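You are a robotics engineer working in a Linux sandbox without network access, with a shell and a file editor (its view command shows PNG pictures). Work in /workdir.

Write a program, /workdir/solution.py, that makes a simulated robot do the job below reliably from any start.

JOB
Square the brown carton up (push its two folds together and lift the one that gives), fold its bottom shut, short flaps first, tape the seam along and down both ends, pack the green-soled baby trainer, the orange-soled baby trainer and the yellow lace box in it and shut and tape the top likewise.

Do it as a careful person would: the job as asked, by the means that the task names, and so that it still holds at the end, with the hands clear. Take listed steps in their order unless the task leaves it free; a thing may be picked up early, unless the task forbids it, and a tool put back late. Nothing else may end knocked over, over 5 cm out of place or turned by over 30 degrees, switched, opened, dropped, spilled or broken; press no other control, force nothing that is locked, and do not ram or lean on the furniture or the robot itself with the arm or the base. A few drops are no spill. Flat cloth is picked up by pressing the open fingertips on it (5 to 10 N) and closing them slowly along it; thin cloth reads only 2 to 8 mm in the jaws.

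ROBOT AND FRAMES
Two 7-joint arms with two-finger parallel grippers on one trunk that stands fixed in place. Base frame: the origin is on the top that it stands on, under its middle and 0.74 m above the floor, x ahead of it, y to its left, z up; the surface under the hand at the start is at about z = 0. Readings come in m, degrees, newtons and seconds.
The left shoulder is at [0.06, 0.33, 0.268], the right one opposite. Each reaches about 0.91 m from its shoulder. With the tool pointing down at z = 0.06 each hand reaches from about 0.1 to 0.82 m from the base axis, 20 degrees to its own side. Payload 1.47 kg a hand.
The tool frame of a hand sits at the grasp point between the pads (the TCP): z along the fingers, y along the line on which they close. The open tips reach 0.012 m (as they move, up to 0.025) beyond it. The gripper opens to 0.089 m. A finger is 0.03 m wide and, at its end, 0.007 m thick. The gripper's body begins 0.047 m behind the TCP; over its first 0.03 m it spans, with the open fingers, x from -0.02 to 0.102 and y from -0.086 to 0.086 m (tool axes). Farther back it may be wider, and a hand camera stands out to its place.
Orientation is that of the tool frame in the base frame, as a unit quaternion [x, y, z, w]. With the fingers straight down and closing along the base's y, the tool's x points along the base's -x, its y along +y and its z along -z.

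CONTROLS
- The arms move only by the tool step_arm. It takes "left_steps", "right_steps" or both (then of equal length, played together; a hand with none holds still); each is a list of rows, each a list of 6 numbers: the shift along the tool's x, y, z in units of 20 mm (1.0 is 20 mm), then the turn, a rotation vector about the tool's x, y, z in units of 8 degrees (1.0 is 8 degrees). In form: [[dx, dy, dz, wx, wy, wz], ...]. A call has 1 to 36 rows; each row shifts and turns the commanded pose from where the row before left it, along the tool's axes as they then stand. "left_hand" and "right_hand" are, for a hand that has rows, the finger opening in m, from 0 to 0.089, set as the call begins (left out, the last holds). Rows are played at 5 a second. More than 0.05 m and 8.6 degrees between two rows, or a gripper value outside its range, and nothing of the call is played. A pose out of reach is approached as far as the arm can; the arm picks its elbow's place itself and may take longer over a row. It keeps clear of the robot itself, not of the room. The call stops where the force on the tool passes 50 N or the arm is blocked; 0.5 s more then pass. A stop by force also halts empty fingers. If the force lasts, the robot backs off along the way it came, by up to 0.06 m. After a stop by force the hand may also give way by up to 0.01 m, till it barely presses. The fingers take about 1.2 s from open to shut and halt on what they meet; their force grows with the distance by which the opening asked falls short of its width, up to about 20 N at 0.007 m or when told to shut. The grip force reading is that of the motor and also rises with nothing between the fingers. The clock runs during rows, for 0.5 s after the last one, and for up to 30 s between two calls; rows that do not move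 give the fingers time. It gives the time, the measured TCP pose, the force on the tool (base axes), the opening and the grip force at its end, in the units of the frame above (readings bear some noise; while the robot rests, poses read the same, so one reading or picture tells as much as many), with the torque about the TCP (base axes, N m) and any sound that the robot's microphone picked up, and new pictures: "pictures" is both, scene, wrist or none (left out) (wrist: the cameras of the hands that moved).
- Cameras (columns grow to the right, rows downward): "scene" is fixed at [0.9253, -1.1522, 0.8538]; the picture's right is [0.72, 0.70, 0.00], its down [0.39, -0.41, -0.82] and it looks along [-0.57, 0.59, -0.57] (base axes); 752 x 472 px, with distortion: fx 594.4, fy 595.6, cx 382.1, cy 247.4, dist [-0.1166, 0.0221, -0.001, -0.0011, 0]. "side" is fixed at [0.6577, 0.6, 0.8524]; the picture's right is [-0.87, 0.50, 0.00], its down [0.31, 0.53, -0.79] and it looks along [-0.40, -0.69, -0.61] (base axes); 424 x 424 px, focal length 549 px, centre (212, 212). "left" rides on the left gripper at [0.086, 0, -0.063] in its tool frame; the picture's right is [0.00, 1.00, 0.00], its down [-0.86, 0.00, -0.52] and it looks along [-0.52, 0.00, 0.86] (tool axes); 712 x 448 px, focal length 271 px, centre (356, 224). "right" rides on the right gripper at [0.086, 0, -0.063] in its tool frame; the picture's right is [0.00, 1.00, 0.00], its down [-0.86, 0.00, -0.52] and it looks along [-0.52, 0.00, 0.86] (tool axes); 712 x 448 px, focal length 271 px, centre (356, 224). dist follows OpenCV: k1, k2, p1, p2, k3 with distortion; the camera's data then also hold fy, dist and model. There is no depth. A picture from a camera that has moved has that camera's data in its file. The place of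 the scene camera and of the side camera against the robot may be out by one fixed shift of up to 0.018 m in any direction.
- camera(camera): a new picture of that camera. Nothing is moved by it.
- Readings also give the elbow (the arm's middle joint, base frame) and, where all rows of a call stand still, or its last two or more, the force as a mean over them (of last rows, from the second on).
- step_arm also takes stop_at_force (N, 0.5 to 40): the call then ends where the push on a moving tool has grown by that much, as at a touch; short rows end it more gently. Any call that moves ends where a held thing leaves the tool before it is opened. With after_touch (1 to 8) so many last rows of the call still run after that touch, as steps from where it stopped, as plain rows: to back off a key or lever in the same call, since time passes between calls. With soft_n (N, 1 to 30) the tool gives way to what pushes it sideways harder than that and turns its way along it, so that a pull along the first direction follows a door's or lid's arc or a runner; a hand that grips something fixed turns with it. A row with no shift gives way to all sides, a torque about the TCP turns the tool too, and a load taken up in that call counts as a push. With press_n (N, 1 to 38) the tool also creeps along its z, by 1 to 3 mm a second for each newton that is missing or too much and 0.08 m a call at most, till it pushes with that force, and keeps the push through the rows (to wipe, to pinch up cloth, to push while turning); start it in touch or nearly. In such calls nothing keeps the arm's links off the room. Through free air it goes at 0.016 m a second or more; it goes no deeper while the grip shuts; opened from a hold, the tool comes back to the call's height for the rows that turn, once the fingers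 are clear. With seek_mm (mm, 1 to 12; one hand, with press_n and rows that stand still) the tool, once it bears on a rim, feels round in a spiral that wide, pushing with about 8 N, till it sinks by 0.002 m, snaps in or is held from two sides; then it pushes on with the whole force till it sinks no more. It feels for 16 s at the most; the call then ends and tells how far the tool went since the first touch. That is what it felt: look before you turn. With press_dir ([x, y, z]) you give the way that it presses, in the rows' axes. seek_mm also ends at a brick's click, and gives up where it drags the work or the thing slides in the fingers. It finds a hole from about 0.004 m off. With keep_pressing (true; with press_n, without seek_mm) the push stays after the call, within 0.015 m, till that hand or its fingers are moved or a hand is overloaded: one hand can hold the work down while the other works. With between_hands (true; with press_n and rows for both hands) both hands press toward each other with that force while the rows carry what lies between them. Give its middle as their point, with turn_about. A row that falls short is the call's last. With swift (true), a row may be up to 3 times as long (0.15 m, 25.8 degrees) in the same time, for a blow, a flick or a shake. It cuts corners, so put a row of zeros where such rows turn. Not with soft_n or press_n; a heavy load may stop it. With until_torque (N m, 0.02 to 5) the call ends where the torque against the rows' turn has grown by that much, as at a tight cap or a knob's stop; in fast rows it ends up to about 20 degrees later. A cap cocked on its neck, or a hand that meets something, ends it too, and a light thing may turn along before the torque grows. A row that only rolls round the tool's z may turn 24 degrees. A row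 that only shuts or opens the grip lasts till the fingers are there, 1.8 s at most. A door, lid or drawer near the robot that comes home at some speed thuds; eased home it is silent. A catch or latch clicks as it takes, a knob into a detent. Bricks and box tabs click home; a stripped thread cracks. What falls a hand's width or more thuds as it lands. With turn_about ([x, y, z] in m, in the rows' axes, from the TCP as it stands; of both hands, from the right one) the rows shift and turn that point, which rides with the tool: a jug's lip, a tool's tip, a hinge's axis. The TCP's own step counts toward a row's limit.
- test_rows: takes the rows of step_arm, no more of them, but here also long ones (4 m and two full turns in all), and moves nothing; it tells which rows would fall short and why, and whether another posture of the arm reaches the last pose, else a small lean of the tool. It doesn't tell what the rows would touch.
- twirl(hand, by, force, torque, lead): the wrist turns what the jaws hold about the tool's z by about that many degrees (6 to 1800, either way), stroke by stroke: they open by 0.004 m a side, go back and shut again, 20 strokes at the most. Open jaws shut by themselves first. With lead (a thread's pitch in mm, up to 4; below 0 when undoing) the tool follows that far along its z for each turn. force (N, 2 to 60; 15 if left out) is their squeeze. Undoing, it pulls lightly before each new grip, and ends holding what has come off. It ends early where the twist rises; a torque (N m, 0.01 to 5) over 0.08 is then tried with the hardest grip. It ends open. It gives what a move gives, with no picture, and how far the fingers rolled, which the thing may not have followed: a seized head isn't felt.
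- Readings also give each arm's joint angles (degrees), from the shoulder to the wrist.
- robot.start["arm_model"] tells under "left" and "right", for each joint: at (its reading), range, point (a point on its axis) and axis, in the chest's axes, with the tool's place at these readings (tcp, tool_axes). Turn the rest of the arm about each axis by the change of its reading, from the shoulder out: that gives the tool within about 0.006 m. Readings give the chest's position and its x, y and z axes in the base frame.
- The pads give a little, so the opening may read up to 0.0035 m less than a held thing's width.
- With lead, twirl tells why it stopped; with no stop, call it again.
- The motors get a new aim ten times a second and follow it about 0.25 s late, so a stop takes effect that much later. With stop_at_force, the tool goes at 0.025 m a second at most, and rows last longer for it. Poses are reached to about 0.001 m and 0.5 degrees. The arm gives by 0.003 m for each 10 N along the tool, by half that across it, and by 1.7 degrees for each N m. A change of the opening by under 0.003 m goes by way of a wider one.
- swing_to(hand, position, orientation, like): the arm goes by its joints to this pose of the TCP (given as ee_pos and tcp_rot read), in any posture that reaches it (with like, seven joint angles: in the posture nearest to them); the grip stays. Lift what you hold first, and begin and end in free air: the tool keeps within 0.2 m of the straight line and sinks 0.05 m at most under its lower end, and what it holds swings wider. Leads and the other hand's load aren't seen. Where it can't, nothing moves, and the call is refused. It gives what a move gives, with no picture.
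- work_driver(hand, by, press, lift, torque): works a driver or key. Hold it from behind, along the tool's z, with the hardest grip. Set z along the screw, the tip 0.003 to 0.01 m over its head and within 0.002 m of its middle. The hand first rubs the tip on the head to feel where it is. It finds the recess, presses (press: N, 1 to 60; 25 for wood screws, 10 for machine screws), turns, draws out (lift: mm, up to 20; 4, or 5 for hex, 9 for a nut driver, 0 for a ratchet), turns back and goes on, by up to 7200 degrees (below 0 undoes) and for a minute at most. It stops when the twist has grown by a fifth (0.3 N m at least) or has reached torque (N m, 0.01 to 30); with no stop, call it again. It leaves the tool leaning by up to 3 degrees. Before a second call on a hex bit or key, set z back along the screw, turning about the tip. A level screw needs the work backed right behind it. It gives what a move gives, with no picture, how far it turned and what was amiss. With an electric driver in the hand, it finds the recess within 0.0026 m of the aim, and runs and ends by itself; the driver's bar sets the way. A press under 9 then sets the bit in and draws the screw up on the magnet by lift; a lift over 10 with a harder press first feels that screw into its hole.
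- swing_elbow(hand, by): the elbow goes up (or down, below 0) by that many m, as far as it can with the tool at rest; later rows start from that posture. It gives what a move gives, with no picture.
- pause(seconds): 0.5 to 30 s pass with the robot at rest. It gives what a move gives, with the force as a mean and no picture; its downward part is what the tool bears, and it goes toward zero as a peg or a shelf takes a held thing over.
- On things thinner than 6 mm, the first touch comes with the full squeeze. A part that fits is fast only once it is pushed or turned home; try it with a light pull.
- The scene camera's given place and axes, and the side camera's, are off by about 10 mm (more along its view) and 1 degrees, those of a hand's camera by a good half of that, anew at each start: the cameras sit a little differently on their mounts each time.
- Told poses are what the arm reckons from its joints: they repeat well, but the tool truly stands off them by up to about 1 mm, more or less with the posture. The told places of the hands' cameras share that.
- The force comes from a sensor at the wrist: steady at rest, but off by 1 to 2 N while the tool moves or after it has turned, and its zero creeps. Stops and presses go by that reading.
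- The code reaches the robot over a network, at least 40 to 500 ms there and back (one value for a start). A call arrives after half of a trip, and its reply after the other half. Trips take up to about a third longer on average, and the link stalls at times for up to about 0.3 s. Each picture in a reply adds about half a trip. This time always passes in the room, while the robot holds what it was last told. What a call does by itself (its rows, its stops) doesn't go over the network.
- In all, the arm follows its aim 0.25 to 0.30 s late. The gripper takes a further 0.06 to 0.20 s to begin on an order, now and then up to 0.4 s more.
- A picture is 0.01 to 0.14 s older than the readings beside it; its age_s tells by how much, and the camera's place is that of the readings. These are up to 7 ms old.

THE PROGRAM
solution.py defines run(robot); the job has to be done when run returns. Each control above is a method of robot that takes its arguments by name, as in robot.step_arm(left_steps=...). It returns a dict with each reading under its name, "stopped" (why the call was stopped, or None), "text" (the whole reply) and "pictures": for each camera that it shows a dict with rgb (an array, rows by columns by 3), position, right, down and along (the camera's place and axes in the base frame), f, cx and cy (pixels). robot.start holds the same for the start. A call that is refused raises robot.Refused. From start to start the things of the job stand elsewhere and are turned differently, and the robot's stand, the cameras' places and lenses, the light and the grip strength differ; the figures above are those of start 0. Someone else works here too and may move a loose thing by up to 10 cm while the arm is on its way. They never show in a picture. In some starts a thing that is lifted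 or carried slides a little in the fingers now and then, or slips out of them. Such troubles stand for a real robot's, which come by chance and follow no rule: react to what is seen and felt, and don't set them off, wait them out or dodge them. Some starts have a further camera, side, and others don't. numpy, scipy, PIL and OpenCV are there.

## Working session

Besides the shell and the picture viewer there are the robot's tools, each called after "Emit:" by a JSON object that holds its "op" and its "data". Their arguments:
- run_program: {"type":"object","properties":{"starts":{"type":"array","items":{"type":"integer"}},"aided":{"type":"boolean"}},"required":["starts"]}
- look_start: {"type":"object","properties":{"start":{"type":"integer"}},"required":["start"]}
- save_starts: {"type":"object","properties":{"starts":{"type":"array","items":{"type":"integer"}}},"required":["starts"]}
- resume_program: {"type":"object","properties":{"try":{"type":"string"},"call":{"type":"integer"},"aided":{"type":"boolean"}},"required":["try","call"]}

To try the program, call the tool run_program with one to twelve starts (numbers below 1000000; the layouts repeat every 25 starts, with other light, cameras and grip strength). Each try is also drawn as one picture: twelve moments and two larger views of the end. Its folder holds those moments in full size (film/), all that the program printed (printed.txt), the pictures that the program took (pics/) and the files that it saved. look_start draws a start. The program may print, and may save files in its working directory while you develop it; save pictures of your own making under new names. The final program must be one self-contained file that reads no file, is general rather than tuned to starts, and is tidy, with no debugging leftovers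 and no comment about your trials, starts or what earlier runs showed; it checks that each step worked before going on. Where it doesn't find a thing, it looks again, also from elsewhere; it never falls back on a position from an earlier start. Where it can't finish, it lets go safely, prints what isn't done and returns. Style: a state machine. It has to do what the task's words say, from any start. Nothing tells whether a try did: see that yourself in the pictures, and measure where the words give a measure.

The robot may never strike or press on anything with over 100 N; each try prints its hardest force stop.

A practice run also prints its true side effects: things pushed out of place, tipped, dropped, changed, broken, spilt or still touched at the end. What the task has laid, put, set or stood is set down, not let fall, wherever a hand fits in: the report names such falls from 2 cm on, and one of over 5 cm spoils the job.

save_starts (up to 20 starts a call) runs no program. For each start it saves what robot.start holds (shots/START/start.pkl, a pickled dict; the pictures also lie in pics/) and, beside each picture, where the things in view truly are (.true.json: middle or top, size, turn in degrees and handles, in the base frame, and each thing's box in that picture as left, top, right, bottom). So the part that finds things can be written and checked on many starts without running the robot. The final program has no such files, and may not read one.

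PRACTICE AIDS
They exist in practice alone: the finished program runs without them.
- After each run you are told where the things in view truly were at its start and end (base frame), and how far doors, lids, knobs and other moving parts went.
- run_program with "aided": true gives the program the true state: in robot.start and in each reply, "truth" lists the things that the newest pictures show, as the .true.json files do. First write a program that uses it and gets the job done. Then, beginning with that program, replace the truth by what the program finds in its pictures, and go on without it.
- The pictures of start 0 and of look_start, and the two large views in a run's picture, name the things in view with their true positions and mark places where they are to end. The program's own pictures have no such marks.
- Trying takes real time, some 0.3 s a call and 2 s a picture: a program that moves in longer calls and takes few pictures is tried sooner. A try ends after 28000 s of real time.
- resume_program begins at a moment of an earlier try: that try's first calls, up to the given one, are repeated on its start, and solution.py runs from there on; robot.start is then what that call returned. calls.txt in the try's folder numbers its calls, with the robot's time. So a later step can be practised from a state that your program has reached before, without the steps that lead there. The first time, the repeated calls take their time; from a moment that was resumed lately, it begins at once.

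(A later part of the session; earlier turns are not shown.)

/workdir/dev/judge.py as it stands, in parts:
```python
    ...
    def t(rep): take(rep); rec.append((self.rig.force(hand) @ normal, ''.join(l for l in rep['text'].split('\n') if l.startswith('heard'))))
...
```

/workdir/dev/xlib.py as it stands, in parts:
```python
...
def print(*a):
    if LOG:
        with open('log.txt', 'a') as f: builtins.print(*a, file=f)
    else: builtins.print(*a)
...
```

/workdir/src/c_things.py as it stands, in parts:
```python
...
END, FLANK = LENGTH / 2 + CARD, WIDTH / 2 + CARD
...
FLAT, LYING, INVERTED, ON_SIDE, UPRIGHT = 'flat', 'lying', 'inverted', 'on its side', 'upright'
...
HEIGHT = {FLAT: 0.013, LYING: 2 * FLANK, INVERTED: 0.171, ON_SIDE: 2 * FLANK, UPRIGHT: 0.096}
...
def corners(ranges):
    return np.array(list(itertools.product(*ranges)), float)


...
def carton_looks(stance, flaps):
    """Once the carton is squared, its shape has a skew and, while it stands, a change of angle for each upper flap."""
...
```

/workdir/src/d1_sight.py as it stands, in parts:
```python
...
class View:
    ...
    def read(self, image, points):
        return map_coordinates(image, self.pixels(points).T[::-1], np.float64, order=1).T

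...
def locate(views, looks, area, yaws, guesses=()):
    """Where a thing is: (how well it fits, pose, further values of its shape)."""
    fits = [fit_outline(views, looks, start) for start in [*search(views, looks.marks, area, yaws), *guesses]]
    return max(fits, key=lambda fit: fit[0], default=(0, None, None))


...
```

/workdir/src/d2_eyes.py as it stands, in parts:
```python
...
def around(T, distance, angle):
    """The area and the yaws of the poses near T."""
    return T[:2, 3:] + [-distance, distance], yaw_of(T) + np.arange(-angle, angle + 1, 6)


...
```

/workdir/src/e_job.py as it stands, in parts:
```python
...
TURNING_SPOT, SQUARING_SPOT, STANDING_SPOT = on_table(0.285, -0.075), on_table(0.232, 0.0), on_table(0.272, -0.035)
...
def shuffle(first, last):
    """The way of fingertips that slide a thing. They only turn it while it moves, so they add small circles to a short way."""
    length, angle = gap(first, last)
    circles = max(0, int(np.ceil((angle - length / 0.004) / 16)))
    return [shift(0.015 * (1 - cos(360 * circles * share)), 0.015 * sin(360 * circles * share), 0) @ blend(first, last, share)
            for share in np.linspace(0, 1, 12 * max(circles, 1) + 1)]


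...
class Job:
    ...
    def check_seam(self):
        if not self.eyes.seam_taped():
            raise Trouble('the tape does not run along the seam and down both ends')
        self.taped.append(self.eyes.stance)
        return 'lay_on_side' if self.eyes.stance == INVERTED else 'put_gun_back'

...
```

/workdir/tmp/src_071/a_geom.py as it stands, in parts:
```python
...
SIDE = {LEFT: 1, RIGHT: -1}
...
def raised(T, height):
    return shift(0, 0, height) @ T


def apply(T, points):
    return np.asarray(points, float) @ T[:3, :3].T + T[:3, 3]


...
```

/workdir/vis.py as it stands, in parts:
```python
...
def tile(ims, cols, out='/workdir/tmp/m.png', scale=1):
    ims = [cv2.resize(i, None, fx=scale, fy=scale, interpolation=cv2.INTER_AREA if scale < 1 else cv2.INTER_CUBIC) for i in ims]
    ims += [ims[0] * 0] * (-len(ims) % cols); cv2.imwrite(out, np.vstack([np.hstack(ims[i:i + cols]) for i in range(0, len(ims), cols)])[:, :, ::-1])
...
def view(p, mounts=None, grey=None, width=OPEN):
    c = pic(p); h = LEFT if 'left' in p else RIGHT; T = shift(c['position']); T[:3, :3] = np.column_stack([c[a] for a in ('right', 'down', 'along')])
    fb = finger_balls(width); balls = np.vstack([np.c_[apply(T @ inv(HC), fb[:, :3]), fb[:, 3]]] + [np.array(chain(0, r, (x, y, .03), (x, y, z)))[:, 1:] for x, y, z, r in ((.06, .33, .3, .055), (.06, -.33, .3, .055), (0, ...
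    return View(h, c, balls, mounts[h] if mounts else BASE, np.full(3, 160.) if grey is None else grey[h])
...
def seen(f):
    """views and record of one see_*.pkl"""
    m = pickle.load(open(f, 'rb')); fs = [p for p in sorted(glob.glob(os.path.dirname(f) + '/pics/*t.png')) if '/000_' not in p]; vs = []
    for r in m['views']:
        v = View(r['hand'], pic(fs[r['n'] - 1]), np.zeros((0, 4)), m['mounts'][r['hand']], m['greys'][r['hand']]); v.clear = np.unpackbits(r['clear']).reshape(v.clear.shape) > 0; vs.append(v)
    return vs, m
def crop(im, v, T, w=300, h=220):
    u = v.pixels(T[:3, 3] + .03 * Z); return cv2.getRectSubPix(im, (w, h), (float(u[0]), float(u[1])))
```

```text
truly, parts that move: brown carton left top flap turns from 90 (shut) to 0 (open) degrees: 0 at the start, 0 to 107.4 on the way, 90 at the end; brown carton front top flap turns from 90 (shut) to 0 (open) degrees: 0 at the start, -1.3 to 90.8 on the way, 90.3 at the end; brown carton left wall turns from 90 (shut) to 0 (open) degrees: 2 at the start, 2 to 135 on the way, 87.7 at the end; brown carton back top flap turns from 90 (shut) to 0 (open) degrees: 0 at the start, 0 to 90.3 on the way, 90.2 at the end; brown carton left bottom flap turns from 90 (shut) to 0 (open) degrees: 0 at the start, 0 to 149.9 on the way, 89.7 at the end; brown carton back wall turns from 90 (shut) to 0 (open) degrees: 178 at the start, 45 to 178 on the way, 92.3 at the end; brown carton front bottom flap turns from 90 (shut) to 0 (open) degrees: 0 at the start, 0 to 90.3 on the way, 90 at the end; brown carton back bottom flap turns from 90 (shut) to 0 (open) degrees: 0 at the start, 0 to 90.3 on the way, 90 at the end
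clear_bench: the lace box is not where it was

start 29: the program ran to its end; ended at 1438 s after 771 calls; force stops 0; side effects: none; picture: runs/073_start29/film.png
truly, at the start (base frame, m): brown carton middle [0.154, -0.104, 0.002], turned -99.0 degrees; green-soled baby trainer middle [0.187, 0.161, 0.029], turned -84.0 degrees; brown carton inside top [0.115, -0.098, 0.079], turned -99.0 degrees; orange-soled baby trainer middle [0.252, 0.065, 0.029], turned 84.0 degrees; yellow lace box middle [0.024, 0.221, 0.013], turned 48.0 degrees; notebook middle [0.501, 0.295, 0.007], turned -10.0 degrees; leaflet middle [0.477, -0.259, 0.133], turned -85.0 degrees; brown carton left top flap middle [0.238, -0.081, 0.008], turned to 0.0 degrees (shut 90.0, open 0.0); brown carton front top flap middle [0.237, -0.117, 0.002], turned to 0.0 degrees (shut 90.0, open 0.0); brown carton back top flap middle [0.214, -0.265, 0.011], turned to 0.0 degrees (shut 90.0, open 0.0); brown carton left wall middle [0.159, -0.069, 0.008], turned to 2.0 degrees (shut 90.0, open 0.0); brown carton back wall middle [0.131, -0.252, 0.011], turned to 178.0 degrees (shut 90.0, open 0.0)
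truly, at the end (base frame, m): brown carton middle [0.349, -0.033, 0.047], turned -91.0 degrees; green-soled baby trainer middle [0.278, -0.06, 0.036], turned -180.0 degrees; brown carton inside top [0.272, -0.032, 0.008], turned -91.0 degrees; orange-soled baby trainer middle [0.222, -0.006, 0.035], turned -178.0 degrees; yellow lace box middle [0.327, 0.029, 0.02], turned 89.0 degrees; brown carton left top flap middle [0.273, 0.041, 0.089], turned to 90.0 degrees (shut 90.0, open 0.0); brown carton right top flap middle [0.271, -0.106, 0.089], turned to 90.0 degrees (shut 90.0, open 0.0); brown carton back top flap middle [0.233, -0.033, 0.093], turned to 90.2 degrees (shut 90.0, open 0.0); brown carton front top flap middle [0.31, -0.032, 0.093], turned to 90.3 degrees (shut 90.0, open 0.0); brown carton right wall middle [0.271, -0.145, 0.047], turned to 89.2 degrees (shut 90.0, open 0.0); brown carton left wall middle [0.273, 0.079, 0.047], turned to 89.2 degrees (shut 90.0, open 0.0); brown carton back wall middle [0.195, -0.033, 0.047], turned to 90.8 degrees (shut 90.0, open 0.0); brown carton left bottom flap middle [0.273, 0.041, 0.005], turned to 89.7 degrees (shut 90.0, open 0.0); leaflet middle [0.484, -0.261, 0.133], turned -86.0 degrees; brown carton back bottom flap middle [0.233, -0.033, 0.002], turned to 90.0 degrees (shut 90.0, open 0.0); brown carton front bottom flap middle [0.31, -0.032, 0.002], turned to 90.0 degrees (shut 90.0, open 0.0)
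truly, parts that move: brown carton left top flap turns from 90 (shut) to 0 (open) degrees: 0 at the start, 0 to 107.2 on the way, 90 at the end; brown carton front top flap turns from 90 (shut) to 0 (open) degrees: 0 at the start, -1.8 to 91.2 on the way, 90.3 at the end; brown carton back top flap turns from 90 (shut) to 0 (open) degrees: 0 at the start, -0.4 to 90.3 on the way, 90.2 at the end; brown carton left wall turns from 90 (shut) to 0 (open) degrees: 2 at the start, 2 to 135 on the way, 89.2 at the end; brown carton back wall turns from 90 (shut) to 0 (open) degrees: 178 at the start, 45 to 178 on the way, 90.8 at the end; brown carton right bottom flap turns from 90 (shut) to 0 (open) degrees: -0 at the start, -0 to 151.2 on the way, 89.7 at the end; brown carton back bottom flap turns from 90 (shut) to 0 (open) degrees: 0 at the start, 0 to 90.4 on the way, 90 at the end; brown carton left bottom flap turns from 90 (shut) to 0 (open) degrees: 0 at the start, 0 to 151.3 on the way, 89.7 at the end
clear_bench: the orange-soled trainer is not where it was
clear_bench: the orange-soled trainer is not where it was
clear_bench: the orange-soled trainer is not where it was

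start 31: the program ran to its end; ended at 1359 s after 715 calls; force stops 0; side effects: none; picture: runs/073_start31/film.png
truly, at the start (base frame, m): green-soled baby trainer middle [0.171, 0.301, 0.029], turned 4.0 degrees; brown carton inside top [0.107, -0.088, 0.079], turned -72.0 degrees; orange-soled baby trainer middle [0.182, 0.148, 0.029], turned -120.0 degrees; yellow lace box middle [0.037, 0.223, 0.013], turned -134.0 degrees; leaflet middle [0.419, -0.164, 0.133], turned -81.0 degrees; notebook middle [0.501, 0.295, 0.007], turned -10.0 degrees; brown carton front top flap middle [0.225, -0.051, 0.002], turned to 0.0 degrees (shut 90.0, open 0.0); brown carton left top flap middle [0.21, -0.019, 0.008], turned to 0.0 degrees (shut 90.0, open 0.0); brown carton back top flap middle [0.27, -0.194, 0.011], turned to 0.0 degrees (shut 90.0, open 0.0); brown carton right top flap middle [0.277, -0.229, 0.004], turned to -0.0 degrees (shut 90.0, open 0.0); brown carton left wall middle [0.134, -0.043, 0.008], turned to 2.0 degrees (shut 90.0, open 0.0)
truly, at the end (base frame, m): brown carton middle [0.346, -0.031, 0.047], turned -91.0 degrees; green-soled baby trainer middle [0.277, -0.061, 0.036], turned -179.0 degrees; brown carton inside top [0.269, -0.03, 0.008], turned -91.0 degrees; orange-soled baby trainer middle [0.221, -0.01, 0.035], turned -179.0 degrees; yellow lace box middle [0.325, 0.028, 0.02], turned 89.0 degrees; brown carton right top flap middle [0.267, -0.106, 0.089], turned to 90.0 degrees (shut 90.0, open 0.0); brown carton left top flap middle [0.272, 0.041, 0.089], turned to 90.0 degrees (shut 90.0, open 0.0); brown carton back top flap middle [0.231, -0.035, 0.093], turned to 90.2 degrees (shut 90.0, open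 0.0); brown carton front top flap middle [0.308, -0.031, 0.093], turned to 90.3 degrees (shut 90.0, open 0.0); brown carton right wall middle [0.268, -0.145, 0.047], turned to 88.0 degrees (shut 90.0, open 0.0); brown carton left wall middle [0.271, 0.079, 0.047], turned to 88.0 degrees (shut 90.0, open 0.0); leaflet middle [0.459, -0.174, 0.133], turned -90.0 degrees; brown carton back wall middle [0.193, -0.034, 0.047], turned to 92.0 degrees (shut 90.0, open 0.0); brown carton right bottom flap middle [0.267, -0.106, 0.005], turned to 89.7 degrees (shut 90.0, open 0.0); brown carton left bottom flap middle [0.272, 0.041, 0.005], turned to 89.7 degrees (shut 90.0, open 0.0); brown carton back bottom flap middle [0.231, -0.035, 0.002], turned to 90.0 degrees (shut 90.0, open 0.0)
truly, parts that move: brown carton front top flap turns from 90 (shut) to 0 (open) degrees: 0 at the start, -1.4 to 90.8 on the way, 90.3 at the end; brown carton left top flap turns from 90 (shut) to 0 (open) degrees: 0 at the start, 0 to 107.5 on the way, 90 at the end; brown carton back top flap turns from 90 (shut) to 0 (open) degrees: 0 at the start, -0.4 to 90.3 on the way, 90.2 at the end; brown carton right top flap turns from 90 (shut) to 0 (open) degrees: -0 at the start, -0.1 to 109.5 on the way, 90 at the end; brown carton left wall turns from 90 (shut) to 0 (open) degrees: 2 at the start, 2 to 135 on the way, 88 at the end; brown carton right wall turns from 90 (shut) to 0 (open) degrees: 2 at the start, 2 to 135 on the way, 88 at the end; brown carton back wall turns from 90 (shut) to 0 (open) degrees: 178 at the start, 45 to 178 on the way, 92 at the end; brown carton right bottom flap turns from 90 (shut) to 0 (open) degrees: -0 at the start, -0 to 152.5 on the way, 89.7 at the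 end
clear_bench: a move of the left hand was cut short

start 33: the program ran to its end; ended at 1246 s after 650 calls; force stops 0; side effects: none; picture: runs/073_start33/film.png
truly, at the start (base frame, m): brown carton middle [0.126, -0.145, 0.002], turned -90.0 degrees; green-soled baby trainer middle [0.273, 0.218, 0.029], turned 112.0 degrees; brown carton inside top [0.086, -0.145, 0.079], turned -90.0 degrees; orange-soled baby trainer middle [0.141, 0.178, 0.029], turned 8.0 degrees; yellow lace box middle [0.048, 0.157, 0.013], turned -70.0 degrees; leaflet middle [0.485, -0.22, 0.133], turned -90.0 degrees; notebook middle [0.501, 0.245, 0.007], turned -10.0 degrees; brown carton left top flap middle [0.206, -0.11, 0.008], turned to 0.0 degrees (shut 90.0, open 0.0); brown carton front top flap middle [0.21, -0.145, 0.002], turned to 0.0 degrees (shut 90.0, open 0.0); brown carton back top flap middle [0.21, -0.295, 0.011], turned to 0.0 degrees (shut 90.0, open 0.0); brown carton left wall middle [0.126, -0.11, 0.008], turned to 2.0 degrees (shut 90.0, open 0.0); brown carton back wall middle [0.126, -0.295, 0.011], turned to 178.0 degrees (shut 90.0, open 0.0)
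truly, at the end (base frame, m): brown carton middle [0.349, -0.031, 0.047], turned -91.0 degrees; green-soled baby trainer middle [0.279, -0.062, 0.036], turned -179.0 degrees; brown carton inside top [0.272, -0.03, 0.008], turned -91.0 degrees; orange-soled baby trainer middle [0.223, -0.01, 0.035], turned -177.0 degrees; yellow lace box middle [0.327, 0.025, 0.02], turned 89.0 degrees; brown carton left top flap middle [0.274, 0.041, 0.089], turned to 90.0 degrees (shut 90.0, open 0.0); brown carton right top flap middle [0.27, -0.106, 0.089], turned to 90.0 degrees (shut 90.0, open 0.0); brown carton back top flap middle [0.233, -0.035, 0.093], turned to 90.2 degrees (shut 90.0, open 0.0); brown carton front top flap middle [0.311, -0.03, 0.093], turned to 90.3 degrees (shut 90.0, open 0.0); brown carton left wall middle [0.273, 0.079, 0.047], turned to 87.7 degrees (shut 90.0, open 0.0); brown carton right wall middle [0.271, -0.145, 0.047], turned to 87.7 degrees (shut 90.0, open 0.0); brown carton back wall middle [0.195, -0.035, 0.047], turned to 92.3 degrees (shut 90.0, open 0.0); leaflet middle [0.485, -0.22, 0.133], turned -90.0 degrees; brown carton left bottom flap middle [0.274, 0.041, 0.005], turned to 89.7 degrees (shut 90.0, open 0.0); brown carton back bottom flap middle [0.233, -0.035, 0.002], turned to 90.0 degrees (shut 90.0, open 0.0); brown carton front bottom flap middle [0.311, -0.03, 0.002], turned to 90.0 degrees (shut 90.0, open 0.0)
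truly, parts that move: brown carton left top flap turns from 90 (shut) to 0 (open) degrees: 0 at the start, 0 to 107.4 on the way, 90 at the end; brown carton front top flap turns from 90 (shut) to 0 (open) degrees: 0 at the start, -1.3 to 90.8 on the way, 90.3 at the end; brown carton back top flap turns from 90 (shut) to 0 (open) degrees: 0 at the start, 0 to 90.3 on the way, 90.2 at the end; brown carton left wall turns from 90 (shut) to 0 (open) degrees: 2 at the start, 2 to 135 on the way, 87.7 at the end; brown carton back wall turns from 90 (shut) to 0 (open) degrees: 178 at the start, 45 to 178 on the way, 92.3 at the end; brown carton back bottom flap turns from 90 (shut) to 0 (open) degrees: 0 at the start, 0 to 90.3 on the way, 90 at the end; brown carton left bottom flap turns from 90 (shut) to 0 (open) degrees: 0 at the start, 0 to 152 on the way, 89.7 at the end; brown carton front bottom flap turns from 90 (shut) to 0 (open) degrees: 0 at the start, 0 to 90.3 on the way, 90 at the end

start 35: the program ran to its end; ended at 1514 s after 762 calls; force stops 0; side effects: none; picture: runs/073_start35/film.png
truly, at the start (base frame, m): brown carton middle [0.126, -0.095, 0.002], turned -90.0 degrees; green-soled baby trainer middle [0.217, 0.262, 0.029], turned 62.0 degrees; brown carton inside top [0.086, -0.095, 0.079], turned -90.0 degrees; orange-soled baby trainer middle [0.234, 0.115, 0.029], turned 87.0 degrees; yellow lace box middle [0.059, 0.221, 0.013], turned -113.0 degrees; leaflet middle [0.485, -0.17, 0.133], turned -90.0 degrees; notebook middle [0.501, 0.295, 0.007], turned -10.0 degrees; brown carton left top flap middle [0.206, -0.06, 0.008], turned to 0.0 degrees (shut 90.0, open 0.0); brown carton front top flap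 middle [0.21, -0.095, 0.002], turned to 0.0 degrees (shut 90.0, open 0.0); brown carton back top flap middle [0.21, -0.245, 0.011], turned to 0.0 degrees (shut 90.0, open 0.0); brown carton left wall middle [0.126, -0.06, 0.008], turned to 2.0 degrees (shut 90.0, open 0.0); brown carton right top flap middle [0.206, -0.28, 0.004], turned to -0.0 degrees (shut 90.0, open 0.0); brown carton back wall middle [0.126, -0.245, 0.011], turned to 178.0 degrees (shut 90.0, open 0.0)
truly, at the end (base frame, m): brown carton middle [0.348, -0.03, 0.047], turned -90.0 degrees; brown carton inside top [0.271, -0.03, 0.008], turned -90.0 degrees; orange-soled baby trainer middle [0.222, -0.012, 0.035], turned -179.0 degrees; brown carton left top flap middle [0.272, 0.041, 0.089], turned to 90.0 degrees (shut 90.0, open 0.0); brown carton right top flap middle [0.269, -0.106, 0.089], turned to 90.0 degrees (shut 90.0, open 0.0); brown carton back top flap middle [0.232, -0.035, 0.093], turned to 90.2 degrees (shut 90.0, open 0.0); brown carton front top flap middle [0.309, -0.03, 0.093], turned to 90.3 degrees (shut 90.0, open 0.0); brown carton left wall middle [0.271, 0.079, 0.047], turned to 87.7 degrees (shut 90.0, open 0.0); brown carton right wall middle [0.271, -0.144, 0.047], turned to 87.7 degrees (shut 90.0, open 0.0); brown carton back wall middle [0.194, -0.035, 0.047], turned to 92.3 degrees (shut 90.0, open 0.0); leaflet middle [0.485, -0.17, 0.133], turned -90.0 degrees; brown carton left bottom flap middle [0.272, 0.041, 0.005], turned to 89.7 degrees (shut 90.0, open 0.0); brown carton back bottom flap middle [0.232, -0.035, 0.002], turned to 90.0 degrees (shut 90.0, open 0.0); brown carton front bottom flap middle [0.309, -0.03, 0.002], turned to 90.0 degrees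 (shut 90.0, open 0.0)
truly, parts that move: brown carton left top flap turns from 90 (shut) to 0 (open) degrees: 0 at the start, 0 to 107.5 on the way, 90 at the end; brown carton front top flap turns from 90 (shut) to 0 (open) degrees: 0 at the start, -1.6 to 90.8 on the way, 90.3 at the end; brown carton back top flap turns from 90 (shut) to 0 (open) degrees: 0 at the start, 0 to 90.3 on the way, 90.2 at the end; brown carton left wall turns from 90 (shut) to 0 (open) degrees: 2 at the start, 2 to 135 on the way, 87.7 at the end; brown carton right top flap turns from 90 (shut) to 0 (open) degrees: -0 at the start, -0.1 to 110.9 on the way, 90 at the end; brown carton back wall turns from 90 (shut) to 0 (open) degrees: 178 at the start, 45 to 178 on the way, 92.3 at the end; brown carton back bottom flap turns from 90 (shut) to 0 (open) degrees: 0 at the start, 0 to 90.3 on the way, 90 at the end; brown carton left bottom flap turns from 90 (shut) to 0 (open) degrees: 0 at the start, 0 to 152.1 on the way, 89.7 at the end
clear_bench: a move of the left hand was cut short
clear_bench: the right arm was stopped on its way

start 36: the program ran to its end; ended at 1255 s after 693 calls; force stops 0; side effects: none; picture: runs/073_start36/film.png
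truly, at the start (base frame, m): brown carton middle [0.217, -0.229, 0.002], turned -87.0 degrees; green-soled baby trainer middle [0.22, 0.189, 0.029], turned -11.0 degrees; brown carton inside top [0.177, -0.231, 0.079], turned -87.0 degrees; orange-soled baby trainer middle [0.158, -0.027, 0.029], turned -89.0 degrees; yellow lace box middle [0.109, 0.213, 0.013], turned -54.0 degrees; leaflet middle [0.44, -0.206, 0.133], turned -88.0 degrees; brown carton back top flap middle [0.309, -0.374, 0.011], turned to 0.0 degrees (shut 90.0, open 0.0); brown carton right top flap middle [0.307, -0.409, 0.004], turned to -0.0 degrees (shut 90.0, open 0.0); brown carton left top flap middle [0.295, -0.19, 0.008], turned to 0.0 degrees (shut 90.0, open 0.0); notebook middle [0.501, 0.195, 0.007], turned -10.0 degrees; brown carton back wall middle [0.225, -0.379, 0.011], turned to 178.0 degrees (shut 90.0, open 0.0); brown carton right wall middle [0.227, -0.414, 0.004], turned to 2.0 degrees (shut 90.0, open 0.0); brown carton front top flap middle [0.3, -0.224, 0.002], turned to 0.0 degrees (shut 90.0, open 0.0); brown carton left wall middle [0.215, -0.194, 0.008], turned to 2.0 degrees (shut 90.0, open 0.0); red tape gun middle [0.14, -0.569, 0.029], turned -1.0 degrees; brown carton back bottom flap middle [0.141, -0.383, 0.011], turned to 0.0 degrees (shut 90.0, open 0.0)
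truly, at the end (base frame, m): brown carton middle [0.349, -0.031, 0.047], turned -91.0 degrees; green-soled baby trainer middle [0.279, -0.059, 0.036], turned -180.0 degrees; brown carton inside top [0.273, -0.029, 0.008], turned -91.0 degrees; orange-soled baby trainer middle [0.224, -0.009, 0.035], turned -179.0 degrees; yellow lace box middle [0.328, 0.027, 0.02], turned 89.0 degrees; brown carton left top flap middle [0.275, 0.041, 0.089], turned to 90.0 degrees (shut 90.0, open 0.0); brown carton right top flap middle [0.27, -0.106, 0.089], turned to 90.0 degrees (shut 90.0, open 0.0); brown carton back top flap middle [0.234, -0.035, 0.093], turned to 90.3 degrees (shut 90.0, open 0.0); brown carton front top flap middle [0.311, -0.03, 0.093], turned to 90.3 degrees (shut 90.0, open 0.0); brown carton right wall middle [0.271, -0.144, 0.047], turned to 87.7 degrees (shut 90.0, open 0.0); brown carton left wall middle [0.274, 0.079, 0.047], turned to 87.7 degrees (shut 90.0, open 0.0); leaflet middle [0.464, -0.208, 0.133], turned -90.0 degrees; brown carton back wall middle [0.196, -0.034, 0.047], turned to 92.3 degrees (shut 90.0, open 0.0); brown carton left bottom flap middle [0.275, 0.041, 0.005], turned to 89.7 degrees (shut 90.0, open 0.0); brown carton back bottom flap middle [0.234, -0.035, 0.002], turned to 90.0 degrees (shut 90.0, open 0.0); brown carton front bottom flap middle [0.311, -0.03, 0.002], turned to 90.0 degrees (shut 90.0, open 0.0)
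truly, parts that move: brown carton back top flap turns from 90 (shut) to 0 (open) degrees: 0 at the start, -1.1 to 90.3 on the way, 90.3 at the end; brown carton right top flap turns from 90 (shut) to 0 (open) degrees: -0 at the start, -0 to 111.4 on the way, 90 at the end; brown carton left top flap turns from 90 (shut) to 0 (open) degrees: 0 at the start, 0 to 107.4 on the way, 90 at the end; brown carton back wall turns from 90 (shut) to 0 (open) degrees: 178 at the start, 45 to 178 on the way, 92.3 at the end; brown carton right wall turns from 90 (shut) to 0 (open) degrees: 2 at the start, 2 to 135 on the way, 87.7 at the end; brown carton front top flap turns from 90 (shut) to 0 (open) degrees: 0 at the start, -1.6 to 90.8 on the way, 90.3 at the end; brown carton left wall turns from 90 (shut) to 0 (open) degrees: 2 at the start, 2 to 135 on the way, 87.7 at the end; brown carton back bottom flap turns from 90 (shut) to 0 (open) degrees: 0 at the start, 0 to 90.3 on the way, 90 at the end
pack: the orange-soled trainer is not where it was
tuck_in: the orange-soled trainer is not in the carton

start 38: the program ran to its end; ended at 1414 s after 660 calls; force stops 0; side effects: none; picture: runs/073_start38/film.png
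truly, at the start (base frame, m): brown carton middle [0.181, -0.176, 0.002], turned -77.0 degrees; green-soled baby trainer middle [0.29, 0.07, 0.029], turned -172.0 degrees; brown carton inside top [0.142, -0.185, 0.079], turned -77.0 degrees; orange-soled baby trainer middle [0.251, 0.193, 0.029], turned 89.0 degrees; yellow lace box middle [0.117, 0.047, 0.013], turned -179.0 degrees; leaflet middle [0.482, -0.192, 0.133], turned -90.0 degrees; brown carton right top flap middle [0.3, -0.338, 0.004], turned to -0.0 degrees (shut 90.0, open 0.0); brown carton back top flap middle [0.296, -0.303, 0.011], turned to 0.0 degrees (shut 90.0, open 0.0); red tape gun middle [0.263, -0.641, 0.029], turned 3.0 degrees; notebook middle [0.501, 0.195, 0.007], turned -10.0 degrees; brown carton left top flap middle [0.251, -0.123, 0.008], turned to 0.0 degrees (shut 90.0, open 0.0); brown carton right wall middle [0.223, -0.356, 0.004], turned to 2.0 degrees (shut 90.0, open 0.0); pen pot middle [0.501, -0.735, 0.049], turned -90.0 degrees; brown carton front top flap middle [0.262, -0.157, 0.002], turned to 0.0 degrees (shut 90.0, open 0.0); brown carton back wall middle [0.215, -0.322, 0.011], turned to 178.0 degrees (shut 90.0, open 0.0); brown carton left wall middle [0.173, -0.141, 0.008], turned to 2.0 degrees (shut 90.0, open 0.0)
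truly, at the end (base frame, m): brown carton middle [0.349, -0.032, 0.047], turned -90.0 degrees; green-soled baby trainer middle [0.278, -0.061, 0.036], turned -179.0 degrees; brown carton inside top [0.272, -0.031, 0.008], turned -90.0 degrees; orange-soled baby trainer middle [0.223, -0.01, 0.035], turned -178.0 degrees; yellow lace box middle [0.327, 0.025, 0.02], turned 89.0 degrees; brown carton left top flap middle [0.273, 0.041, 0.089], turned to 90.0 degrees (shut 90.0, open 0.0); brown carton right top flap middle [0.271, -0.106, 0.089], turned to 90.0 degrees (shut 90.0, open 0.0); brown carton back top flap middle [0.233, -0.033, 0.093], turned to 90.2 degrees (shut 90.0, open 0.0); brown carton front top flap middle [0.31, -0.031, 0.093], turned to 90.3 degrees (shut 90.0, open 0.0); brown carton left wall middle [0.272, 0.08, 0.047], turned to 88.9 degrees (shut 90.0, open 0.0); brown carton right wall middle [0.271, -0.144, 0.047], turned to 88.9 degrees (shut 90.0, open 0.0); brown carton back wall middle [0.195, -0.033, 0.047], turned to 91.1 degrees (shut 90.0, open 0.0); leaflet middle [0.485, -0.193, 0.133], turned -89.0 degrees; brown carton left bottom flap middle [0.273, 0.041, 0.005], turned to 89.7 degrees (shut 90.0, open 0.0); brown carton right bottom flap middle [0.271, -0.106, 0.005], turned to 89.7 degrees (shut 90.0, open 0.0); brown carton back bottom flap middle [0.233, -0.033, 0.002], turned to 90.0 degrees (shut 90.0, open 0.0)
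truly, parts that move: brown carton right top flap turns from 90 (shut) to 0 (open) degrees: -0 at the start, -0 to 111 on the way, 90 at the end; brown carton back top flap turns from 90 (shut) to 0 (open) degrees: 0 at the start, -0.4 to 90.3 on the way, 90.2 at the end; brown carton left top flap turns from 90 (shut) to 0 (open) degrees: 0 at the start, 0 to 107.5 on the way, 90 at the end; brown carton right wall turns from 90 (shut) to 0 (open) degrees: 2 at the start, 2 to 135 on the way, 88.9 at the end; brown carton front top flap turns from 90 (shut) to 0 (open) degrees: 0 at the start, -1.6 to 91.1 on the way, 90.3 at the end; brown carton back wall turns from 90 (shut) to 0 (open) degrees: 178 at the start, 45 to 178 on the way, 91.1 at the end; brown carton left wall turns from 90 (shut) to 0 (open) degrees: 2 at the start, 2 to 135 on the way, 88.9 at the end; brown carton back bottom flap turns from 90 (shut) to 0 (open) degrees: 0 at the start, 0 to 90.4 on the way, 90 at the end

start 39: the program ran to its end; ended at 1744 s after 778 calls; force stops 0; side effects: none; picture: runs/073_start39/film.png
truly, at the start (base frame, m): green-soled baby trainer middle [0.251, 0.258, 0.029], turned -171.0 degrees; brown carton inside top [0.086, -0.095, 0.079], turned -90.0 degrees; orange-soled baby trainer middle [0.206, 0.11, 0.029], turned -86.0 degrees; yellow lace box middle [0.071, 0.173, 0.013], turned -46.0 degrees; leaflet middle [0.485, -0.17, 0.133], turned -90.0 degrees; notebook middle [0.501, 0.295, 0.007], turned -10.0 degrees; brown carton front top flap middle [0.21, -0.095, 0.002], turned to 0.0 degrees (shut 90.0, open 0.0); brown carton left top flap middle [0.206, -0.06, 0.008], turned to 0.0 degrees (shut 90.0, open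 0.0); brown carton back top flap middle [0.21, -0.245, 0.011], turned to 0.0 degrees (shut 90.0, open 0.0); brown carton right top flap middle [0.206, -0.28, 0.004], turned to -0.0 degrees (shut 90.0, open 0.0); brown carton left wall middle [0.126, -0.06, 0.008], turned to 2.0 degrees (shut 90.0, open 0.0); brown carton back wall middle [0.126, -0.245, 0.011], turned to 178.0 degrees (shut 90.0, open 0.0)
truly, at the end (base frame, m): brown carton middle [0.357, -0.036, 0.047], turned -92.0 degrees; green-soled baby trainer middle [0.286, -0.064, 0.036], turned 178.0 degrees; brown carton inside top [0.28, -0.033, 0.008], turned -92.0 degrees; orange-soled baby trainer middle [0.232, -0.014, 0.035], turned 179.0 degrees; yellow lace box middle [0.337, 0.022, 0.02], turned -92.0 degrees; red tape gun middle [0.159, -0.526, 0.029], turned 10.0 degrees; pen pot middle [0.501, -0.635, 0.049], turned -90.0 degrees; notebook middle [0.501, 0.295, 0.007], turned -10.0 degrees; brown carton left top flap middle [0.284, 0.038, 0.089], turned to 90.0 degrees (shut 90.0, open 0.0); brown carton left wall middle [0.284, 0.076, 0.047], turned to 87.8 degrees (shut 90.0, open 0.0); brown carton right wall middle [0.276, -0.147, 0.047], turned to 87.8 degrees (shut 90.0, open 0.0)
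truly, parts that move: brown carton front top flap turns from 90 (shut) to 0 (open) degrees: 0 at the start, -1.5 to 90.8 on the way, 90.3 at the end; brown carton left top flap turns from 90 (shut) to 0 (open) degrees: 0 at the start, 0 to 107.5 on the way, 90 at the end; brown carton back top flap turns from 90 (shut) to 0 (open) degrees: 0 at the start, 0 to 90.3 on the way, 90.3 at the end; brown carton right top flap turns from 90 (shut) to 0 (open) degrees: -0 at the start, -0 to 111 on the way, 90 at the end; brown carton left wall turns from 90 (shut) to 0 (open) degrees: 2 at the start, 2 to 135 on the way, 87.8 at the end; brown carton back wall turns from 90 (shut) to 0 (open) degrees: 178 at the start, 45 to 178 on the way, 92.2 at the end; brown carton left bottom flap turns from 90 (shut) to 0 (open) degrees: 0 at the start, 0 to 150.7 on the way, 89.7 at the end; brown carton front bottom flap turns from 90 (shut) to 0 (open) degrees: 0 at the start, 0 to 90.3 on the way, 90 at the end
pack: a move of the left hand was cut short
take_gun: a move of the right hand was cut short
tape_last_end: a move of the left hand was cut short

start 43: the program ran to its end; ended at 1295 s after 673 calls; force stops 0; side effects: none; picture: runs/073_start43/film.png
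truly, at the start (base frame, m): brown carton middle [0.18, -0.201, 0.002], turned -95.0 degrees; green-soled baby trainer middle [0.204, 0.16, 0.029], turned -74.0 degrees; brown carton inside top [0.14, -0.198, 0.079], turned -95.0 degrees; orange-soled baby trainer middle [0.15, -0.013, 0.029], turned 103.0 degrees; yellow lace box middle [0.061, 0.132, 0.013], turned 169.0 degrees; leaflet middle [0.46, -0.304, 0.133], turned -96.0 degrees; brown carton back top flap middle [0.251, -0.357, 0.011], turned to 0.0 degrees (shut 90.0, open 0.0); brown carton back wall middle [0.167, -0.351, 0.011], turned to 178.0 degrees (shut 90.0, open 0.0); red tape gun middle [0.135, -0.555, 0.029], turned -2.0 degrees; brown carton front top flap middle [0.263, -0.208, 0.002], turned to 0.0 degrees (shut 90.0, open 0.0); brown carton back bottom flap middle [0.084, -0.344, 0.011], turned to 0.0 degrees (shut 90.0, open 0.0); brown carton left top flap middle [0.262, -0.173, 0.008], turned to 0.0 degrees (shut 90.0, open 0.0); brown carton left wall middle [0.182, -0.166, 0.008], turned to 2.0 degrees (shut 90.0, open 0.0); notebook middle [0.501, 0.195, 0.007], turned -10.0 degrees; brown carton front bottom flap middle [0.096, -0.194, 0.002], turned to 0.0 degrees (shut 90.0, open 0.0); brown carton left bottom flap middle [0.103, -0.16, 0.008], turned to 0.0 degrees (shut 90.0, open 0.0)
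truly, at the end (base frame, m): brown carton middle [0.348, -0.029, 0.047], turned -90.0 degrees; brown carton inside top [0.271, -0.029, 0.008], turned -90.0 degrees; orange-soled baby trainer middle [0.222, -0.009, 0.035], turned -179.0 degrees; yellow lace box middle [0.326, 0.029, 0.02], turned -91.0 degrees; brown carton left top flap middle [0.273, 0.042, 0.089], turned to 90.0 degrees (shut 90.0, open 0.0); brown carton right top flap middle [0.269, -0.106, 0.089], turned to 90.0 degrees (shut 90.0, open 0.0); brown carton back top flap middle [0.232, -0.035, 0.093], turned to 90.3 degrees (shut 90.0, open 0.0); brown carton front top flap middle [0.309, -0.029, 0.093], turned to 90.3 degrees (shut 90.0, open 0.0); brown carton left wall middle [0.271, 0.08, 0.047], turned to 87.7 degrees (shut 90.0, open 0.0); brown carton right wall middle [0.27, -0.144, 0.047], turned to 87.7 degrees (shut 90.0, open 0.0); brown carton back wall middle [0.194, -0.034, 0.047], turned to 92.3 degrees (shut 90.0, open 0.0); brown carton left bottom flap middle [0.273, 0.042, 0.005], turned to 89.7 degrees (shut 90.0, open 0.0); leaflet middle [0.46, -0.304, 0.133], turned -96.0 degrees; brown carton back bottom flap middle [0.232, -0.035, 0.002], turned to 90.0 degrees (shut 90.0, open 0.0); brown carton front bottom flap middle [0.309, -0.029, 0.002], turned to 90.0 degrees (shut 90.0, open 0.0); notebook middle [0.501, 0.195, 0.007], turned -10.0 degrees
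truly, parts that move: brown carton back top flap turns from 90 (shut) to 0 (open) degrees: 0 at the start, -0.1 to 90.3 on the way, 90.3 at the end; brown carton back wall turns from 90 (shut) to 0 (open) degrees: 178 at the start, 45 to 178 on the way, 92.3 at the end; brown carton front top flap turns from 90 (shut) to 0 (open) degrees: 0 at the start, -1.5 to 90.8 on the way, 90.3 at the end; brown carton back bottom flap turns from 90 (shut) to 0 (open) degrees: 0 at the start, 0 to 90.3 on the way, 90 at the end; brown carton left top flap turns from 90 (shut) to 0 (open) degrees: 0 at the start, 0 to 107.4 on the way, 90 at the end; brown carton left wall turns from 90 (shut) to 0 (open) degrees: 2 at the start, 2 to 135 on the way, 87.7 at the end; brown carton front bottom flap turns from 90 (shut) to 0 (open) degrees: 0 at the start, 0 to 90.3 on the way, 90 at the end; brown carton left bottom flap turns from 90 (shut) to 0 (open) degrees: 0 at the start, 0 to 152 on the way, 89.7 at the end
clear_bench: the orange-soled trainer is not where it was

start 44: the program ran to its end; ended at 1338 s after 653 calls; force stops 0; side effects: none; picture: runs/073_start44/film.png
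truly, at the start (base frame, m): brown carton middle [0.126, -0.095, 0.002], turned -90.0 degrees; green-soled baby trainer middle [0.237, 0.273, 0.029], turned -18.0 degrees; brown carton inside top [0.086, -0.095, 0.079], turned -90.0 degrees; orange-soled baby trainer middle [0.26, 0.075, 0.029], turned 71.0 degrees; yellow lace box middle [0.097, 0.188, 0.013], turned 2.0 degrees; leaflet middle [0.485, -0.17, 0.133], turned -90.0 degrees; notebook middle [0.501, 0.295, 0.007], turned -10.0 degrees; brown carton front top flap middle [0.21, -0.095, 0.002], turned to 0.0 degrees (shut 90.0, open 0.0); brown carton left top flap middle [0.206, -0.06, 0.008], turned to 0.0 degrees (shut 90.0, open 0.0); brown carton back top flap middle [0.21, -0.245, 0.011], turned to 0.0 degrees (shut 90.0, open 0.0); brown carton right top flap middle [0.206, -0.28, 0.004], turned to -0.0 degrees (shut 90.0, open 0.0); brown carton left wall middle [0.126, -0.06, 0.008], turned to 2.0 degrees (shut 90.0, open 0.0); brown carton back wall middle [0.126, -0.245, 0.011], turned to 178.0 degrees (shut 90.0, open 0.0); brown carton right wall middle [0.126, -0.28, 0.004], turned to 2.0 degrees (shut 90.0, open 0.0)
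truly, at the end (base frame, m): brown carton middle [0.348, -0.03, 0.047], turned -90.0 degrees; green-soled baby trainer middle [0.278, -0.063, 0.036], turned -179.0 degrees; brown carton inside top [0.271, -0.03, 0.008], turned -90.0 degrees; orange-soled baby trainer middle [0.222, -0.01, 0.035], turned -178.0 degrees; yellow lace box middle [0.326, 0.029, 0.02], turned -91.0 degrees; brown carton right top flap middle [0.269, -0.106, 0.089], turned to 90.0 degrees (shut 90.0, open 0.0); brown carton left top flap middle [0.273, 0.041, 0.089], turned to 90.0 degrees (shut 90.0, open 0.0); brown carton back top flap middle [0.232, -0.035, 0.093], turned to 90.2 degrees (shut 90.0, open 0.0); brown carton front top flap middle [0.309, -0.03, 0.093], turned to 90.3 degrees (shut 90.0, open 0.0); brown carton right wall middle [0.27, -0.144, 0.047], turned to 87.7 degrees (shut 90.0, open 0.0); brown carton left wall middle [0.271, 0.079, 0.047], turned to 87.7 degrees (shut 90.0, open 0.0); brown carton back wall middle [0.194, -0.035, 0.047], turned to 92.3 degrees (shut 90.0, open 0.0); leaflet middle [0.485, -0.17, 0.133], turned -90.0 degrees; brown carton left bottom flap middle [0.273, 0.041, 0.005], turned to 89.7 degrees (shut 90.0, open 0.0); brown carton back bottom flap middle [0.232, -0.035, 0.002], turned to 90.0 degrees (shut 90.0, open 0.0); brown carton front bottom flap middle [0.309, -0.03, 0.002], turned to 90.0 degrees (shut 90.0, open 0.0)
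truly, parts that move: brown carton front top flap turns from 90 (shut) to 0 (open) degrees: 0 at the start, -1.6 to 90.8 on the way, 90.3 at the end; brown carton left top flap turns from 90 (shut) to 0 (open) degrees: 0 at the start, 0 to 107.4 on the way, 90 at the end; brown carton back top flap turns from 90 (shut) to 0 (open) degrees: 0 at the start, -0.2 to 90.3 on the way, 90.2 at the end; brown carton right top flap turns from 90 (shut) to 0 (open) degrees: -0 at the start, -0 to 111 on the way, 90 at the end; brown carton left wall turns from 90 (shut) to 0 (open) degrees: 2 at the start, 2 to 135 on the way, 87.7 at the end; brown carton back wall turns from 90 (shut) to 0 (open) degrees: 178 at the start, 45 to 178 on the way, 92.3 at the end; brown carton right wall turns from 90 (shut) to 0 (open) degrees: 2 at the start, 2 to 135 on the way, 87.7 at the end; brown carton back bottom flap turns from 90 (shut) to 0 (open) degrees: 0 at the start, 0 to 90.3 on the way, 90 at the end
```

```bash
cd /workdir && cp -r src tmp/src_073
grep -E "^==" runs/073_start25/log.txt | head -32 | awk '{printf "%s(%s) ", $2, $5}'; echo; ls runs/073_start25/see_* | wc -l; ls runs/073_start25/mem_*check_seam* | head -2; ls runs/073_start42/mem_*check_seam* | head -1; ls runs/073_start25/see_* | head -60 | sed 's/.*see_//' | tr '\n' ' '
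```

```text
survey(0) clear_bench(37) clear_bench(64) clear_bench(87) clear_bench(110) lay_gun_ready(110) ease_leaflet_back(130) place_sheet(130) place_sheet(144) place_sheet(157) place_sheet(170) place_sheet(183) place_sheet(195) place_sheet(207) square_up(211) stand_up(245) fold_short_flaps(259) fold_long_flaps(290) take_gun(309) hold_flaps(322) tape_first_end(343) tape_seam(363) tape_last_end(383) put_gun_down(401) check_seam(410) back_off(415) free_hands(415) weigh_up(415) survey(415) take_gun(435) hold_flaps(448) tape_first_end(467) 
167
runs/073_start25/mem_0410_check_seam.pkl
runs/073_start25/mem_0531_check_seam.pkl
runs/073_start42/mem_0535_check_seam.pkl
0020_carto.pkl 0020_green.pkl 0020_lace.pkl 0020_orang.pkl 0020_tape.pkl 0042_orang.pkl 0044_soran.pkl 0046_soran.pkl 0063_orang.pkl 0070_green.pkl 0072_sgree.pkl 0074_sgree.pkl 0086_green.pkl 0091_lace.pkl 0093_slace.pkl 0095_slace.pkl 0109_lace.pkl 0114_tape.pkl 0129_tape.pkl 0136_carto.pkl 0148_carto.pkl 0161_carto.pkl 0174_carto.pkl 0187_carto.pkl 0199_carto.pkl 0211_carto.pkl 0245_carto.pkl 0259_carto.pkl 0263_carto.pkl 0277_carto.pkl 0290_carto.pkl 0294_carto.pkl 0309_carto.pkl 0313_carto.pkl 0318_tape.pkl 0322_htape.pkl 0343_htape.pkl 0410_tape.pkl 0415_carto.pkl 0435_carto.pkl 0435_green.pkl 0435_lace.pkl 0435_orang.pkl 0435_tape.pkl 0439_carto.pkl 0444_tape.pkl 0448_htape.pkl 0467_htape.pkl 0531_tape.pkl 0536_carto.pkl 0556_carto.pkl 0556_green.pkl 0556_lace.pkl 0556_orang.pkl 0556_tape.pkl 0560_carto.pkl 0565_tape.pkl 0569_htape.pkl 0589_htape.pkl 0655_tape.pkl 
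```

```bash
cd /workdir && cat > tmp/seam.py <<'EOF'
from vis import *
def seam_views(d):
    out=[]
    for mf in sorted(glob.glob(d+'/mem_*check_seam.pkl')):
        n=int(mf.split('mem_')[1][:4]); fs=[f for f in sorted(glob.glob(d+'/see_*carto.pkl')) if int(f.split('see_')[1][:4])>n]
        if fs: out.append(fs[0])
    return out
def redness(view, top, run, aside):
    x, run, _ = corners((np.add.outer((-aside, aside), (-0.004, 0, 0.004)).ravel(), run + np.array([-0.004, 0, 0.004]), [0])).T
    points = apply(top, np.c_[x, SIDE[view.hand] * np.minimum(run, END), np.minimum(END - run, 0)])
    return np.median(view.read((view.rgb[..., 0] + 1.0) / (view.rgb[..., 1] + 1.0), points))
RUNS=(0.01, 0.03, 0.05, 0.07, 0.09, END + 0.022, END + 0.037)
EOF
cat tmp/seam.py - <<'EOF' | python3 -
ims=[]
for d in ('runs/073_start25','runs/073_start42'):
    vs,m=seen(seam_views(d)[0]); 
    if not ims: print([k for k in m if k!='views'])
    fit,T,_=locate(vs,carton_looks(INVERTED,(90,90)),*around(STANDING_SPOT,.05,12),[STANDING_SPOT]); top=raised(T,HEIGHT[INVERTED])
    for v in vs:
        print(v.hand,[round(float(redness(v,top,r,.011)/redness(v,top,r,.04)),3) for r in RUNS]); ims.append(crop(v.rgb,v,raised(T,.11),360,300))
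tile(ims,4)
EOF
```

```text
['mounts', 'greys', 'truth', 'stance', 'flaps', 'places', 'state', 'name', 'area', 'yaws']
left [nan, nan, nan, nan, nan, nan, nan]
right [nan, nan, nan, nan, nan, nan, nan]
left [nan, nan, nan, nan, nan, nan, nan]
right [nan, nan, nan, nan, nan, nan, nan]<stdin>:19: RuntimeWarning: invalid value encountered in scalar divide
```

View /workdir/tmp/m.png

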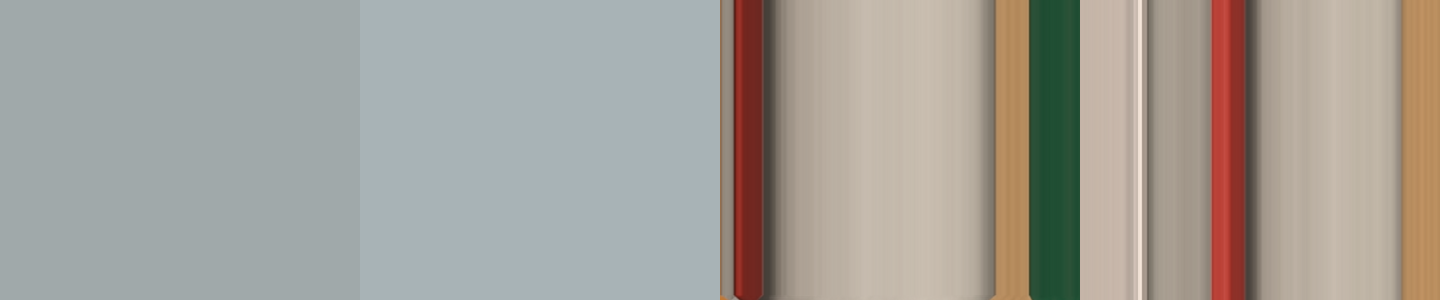

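```bash
cd /workdir && sed -i "s|fs = \[p for p in sorted(glob.glob(os.path.dirname(f) + '/pics/\*t.png'))|fs = [p for p in sorted(glob.glob(os.path.dirname(f) + '/pics/*t.png'), key=lambda p: (len(os.path.basename(p).split('_')[0]), p))|" vis.py && ls runs/073_start25/pics | sed -n '5,7p;$p' && cat tmp/seam.py - <<'EOF' | python3 -
ims=[]
for d in ('runs/073_start25','runs/073_start42'):
    vs,m=seen(seam_views(d)[0]); 
    fit,T,_=locate(vs,carton_looks(INVERTED,(90,90)),*around(STANDING_SPOT,.05,12),[STANDING_SPOT]); top=raised(T,HEIGHT[INVERTED]); print(fit,[r['n'] for r in m['views']],len(glob.glob(d+'/pics/*t.png')))
    for v in vs:
        print(v.hand,[round(float(redness(v,top,r,.011)/redness(v,top,r,.04)),3) for r in RUNS]); ims.append(crop(v.rgb,v,raised(T,.11),360,300))
tile(ims,4)
EOF
```

```text
000_scene.json
000_scene.png
000_side.json
994_right.png
0.9592592592592593 [72, 73] 275
left [1.042, 1.088, 1.094, 1.079, 1.076, 1.125, 1.119]
right [1.188, 1.165, 1.126, 1.072, 1.014, 1.2, 1.194]
0.8966789667896679 [108, 109] 234
left [0.909, 0.988, 1.004, 0.955, 0.961, 1.126, 1.094]
right [1.196, 1.154, 1.117, 1.054, 0.994, 1.199, 1.201]
```

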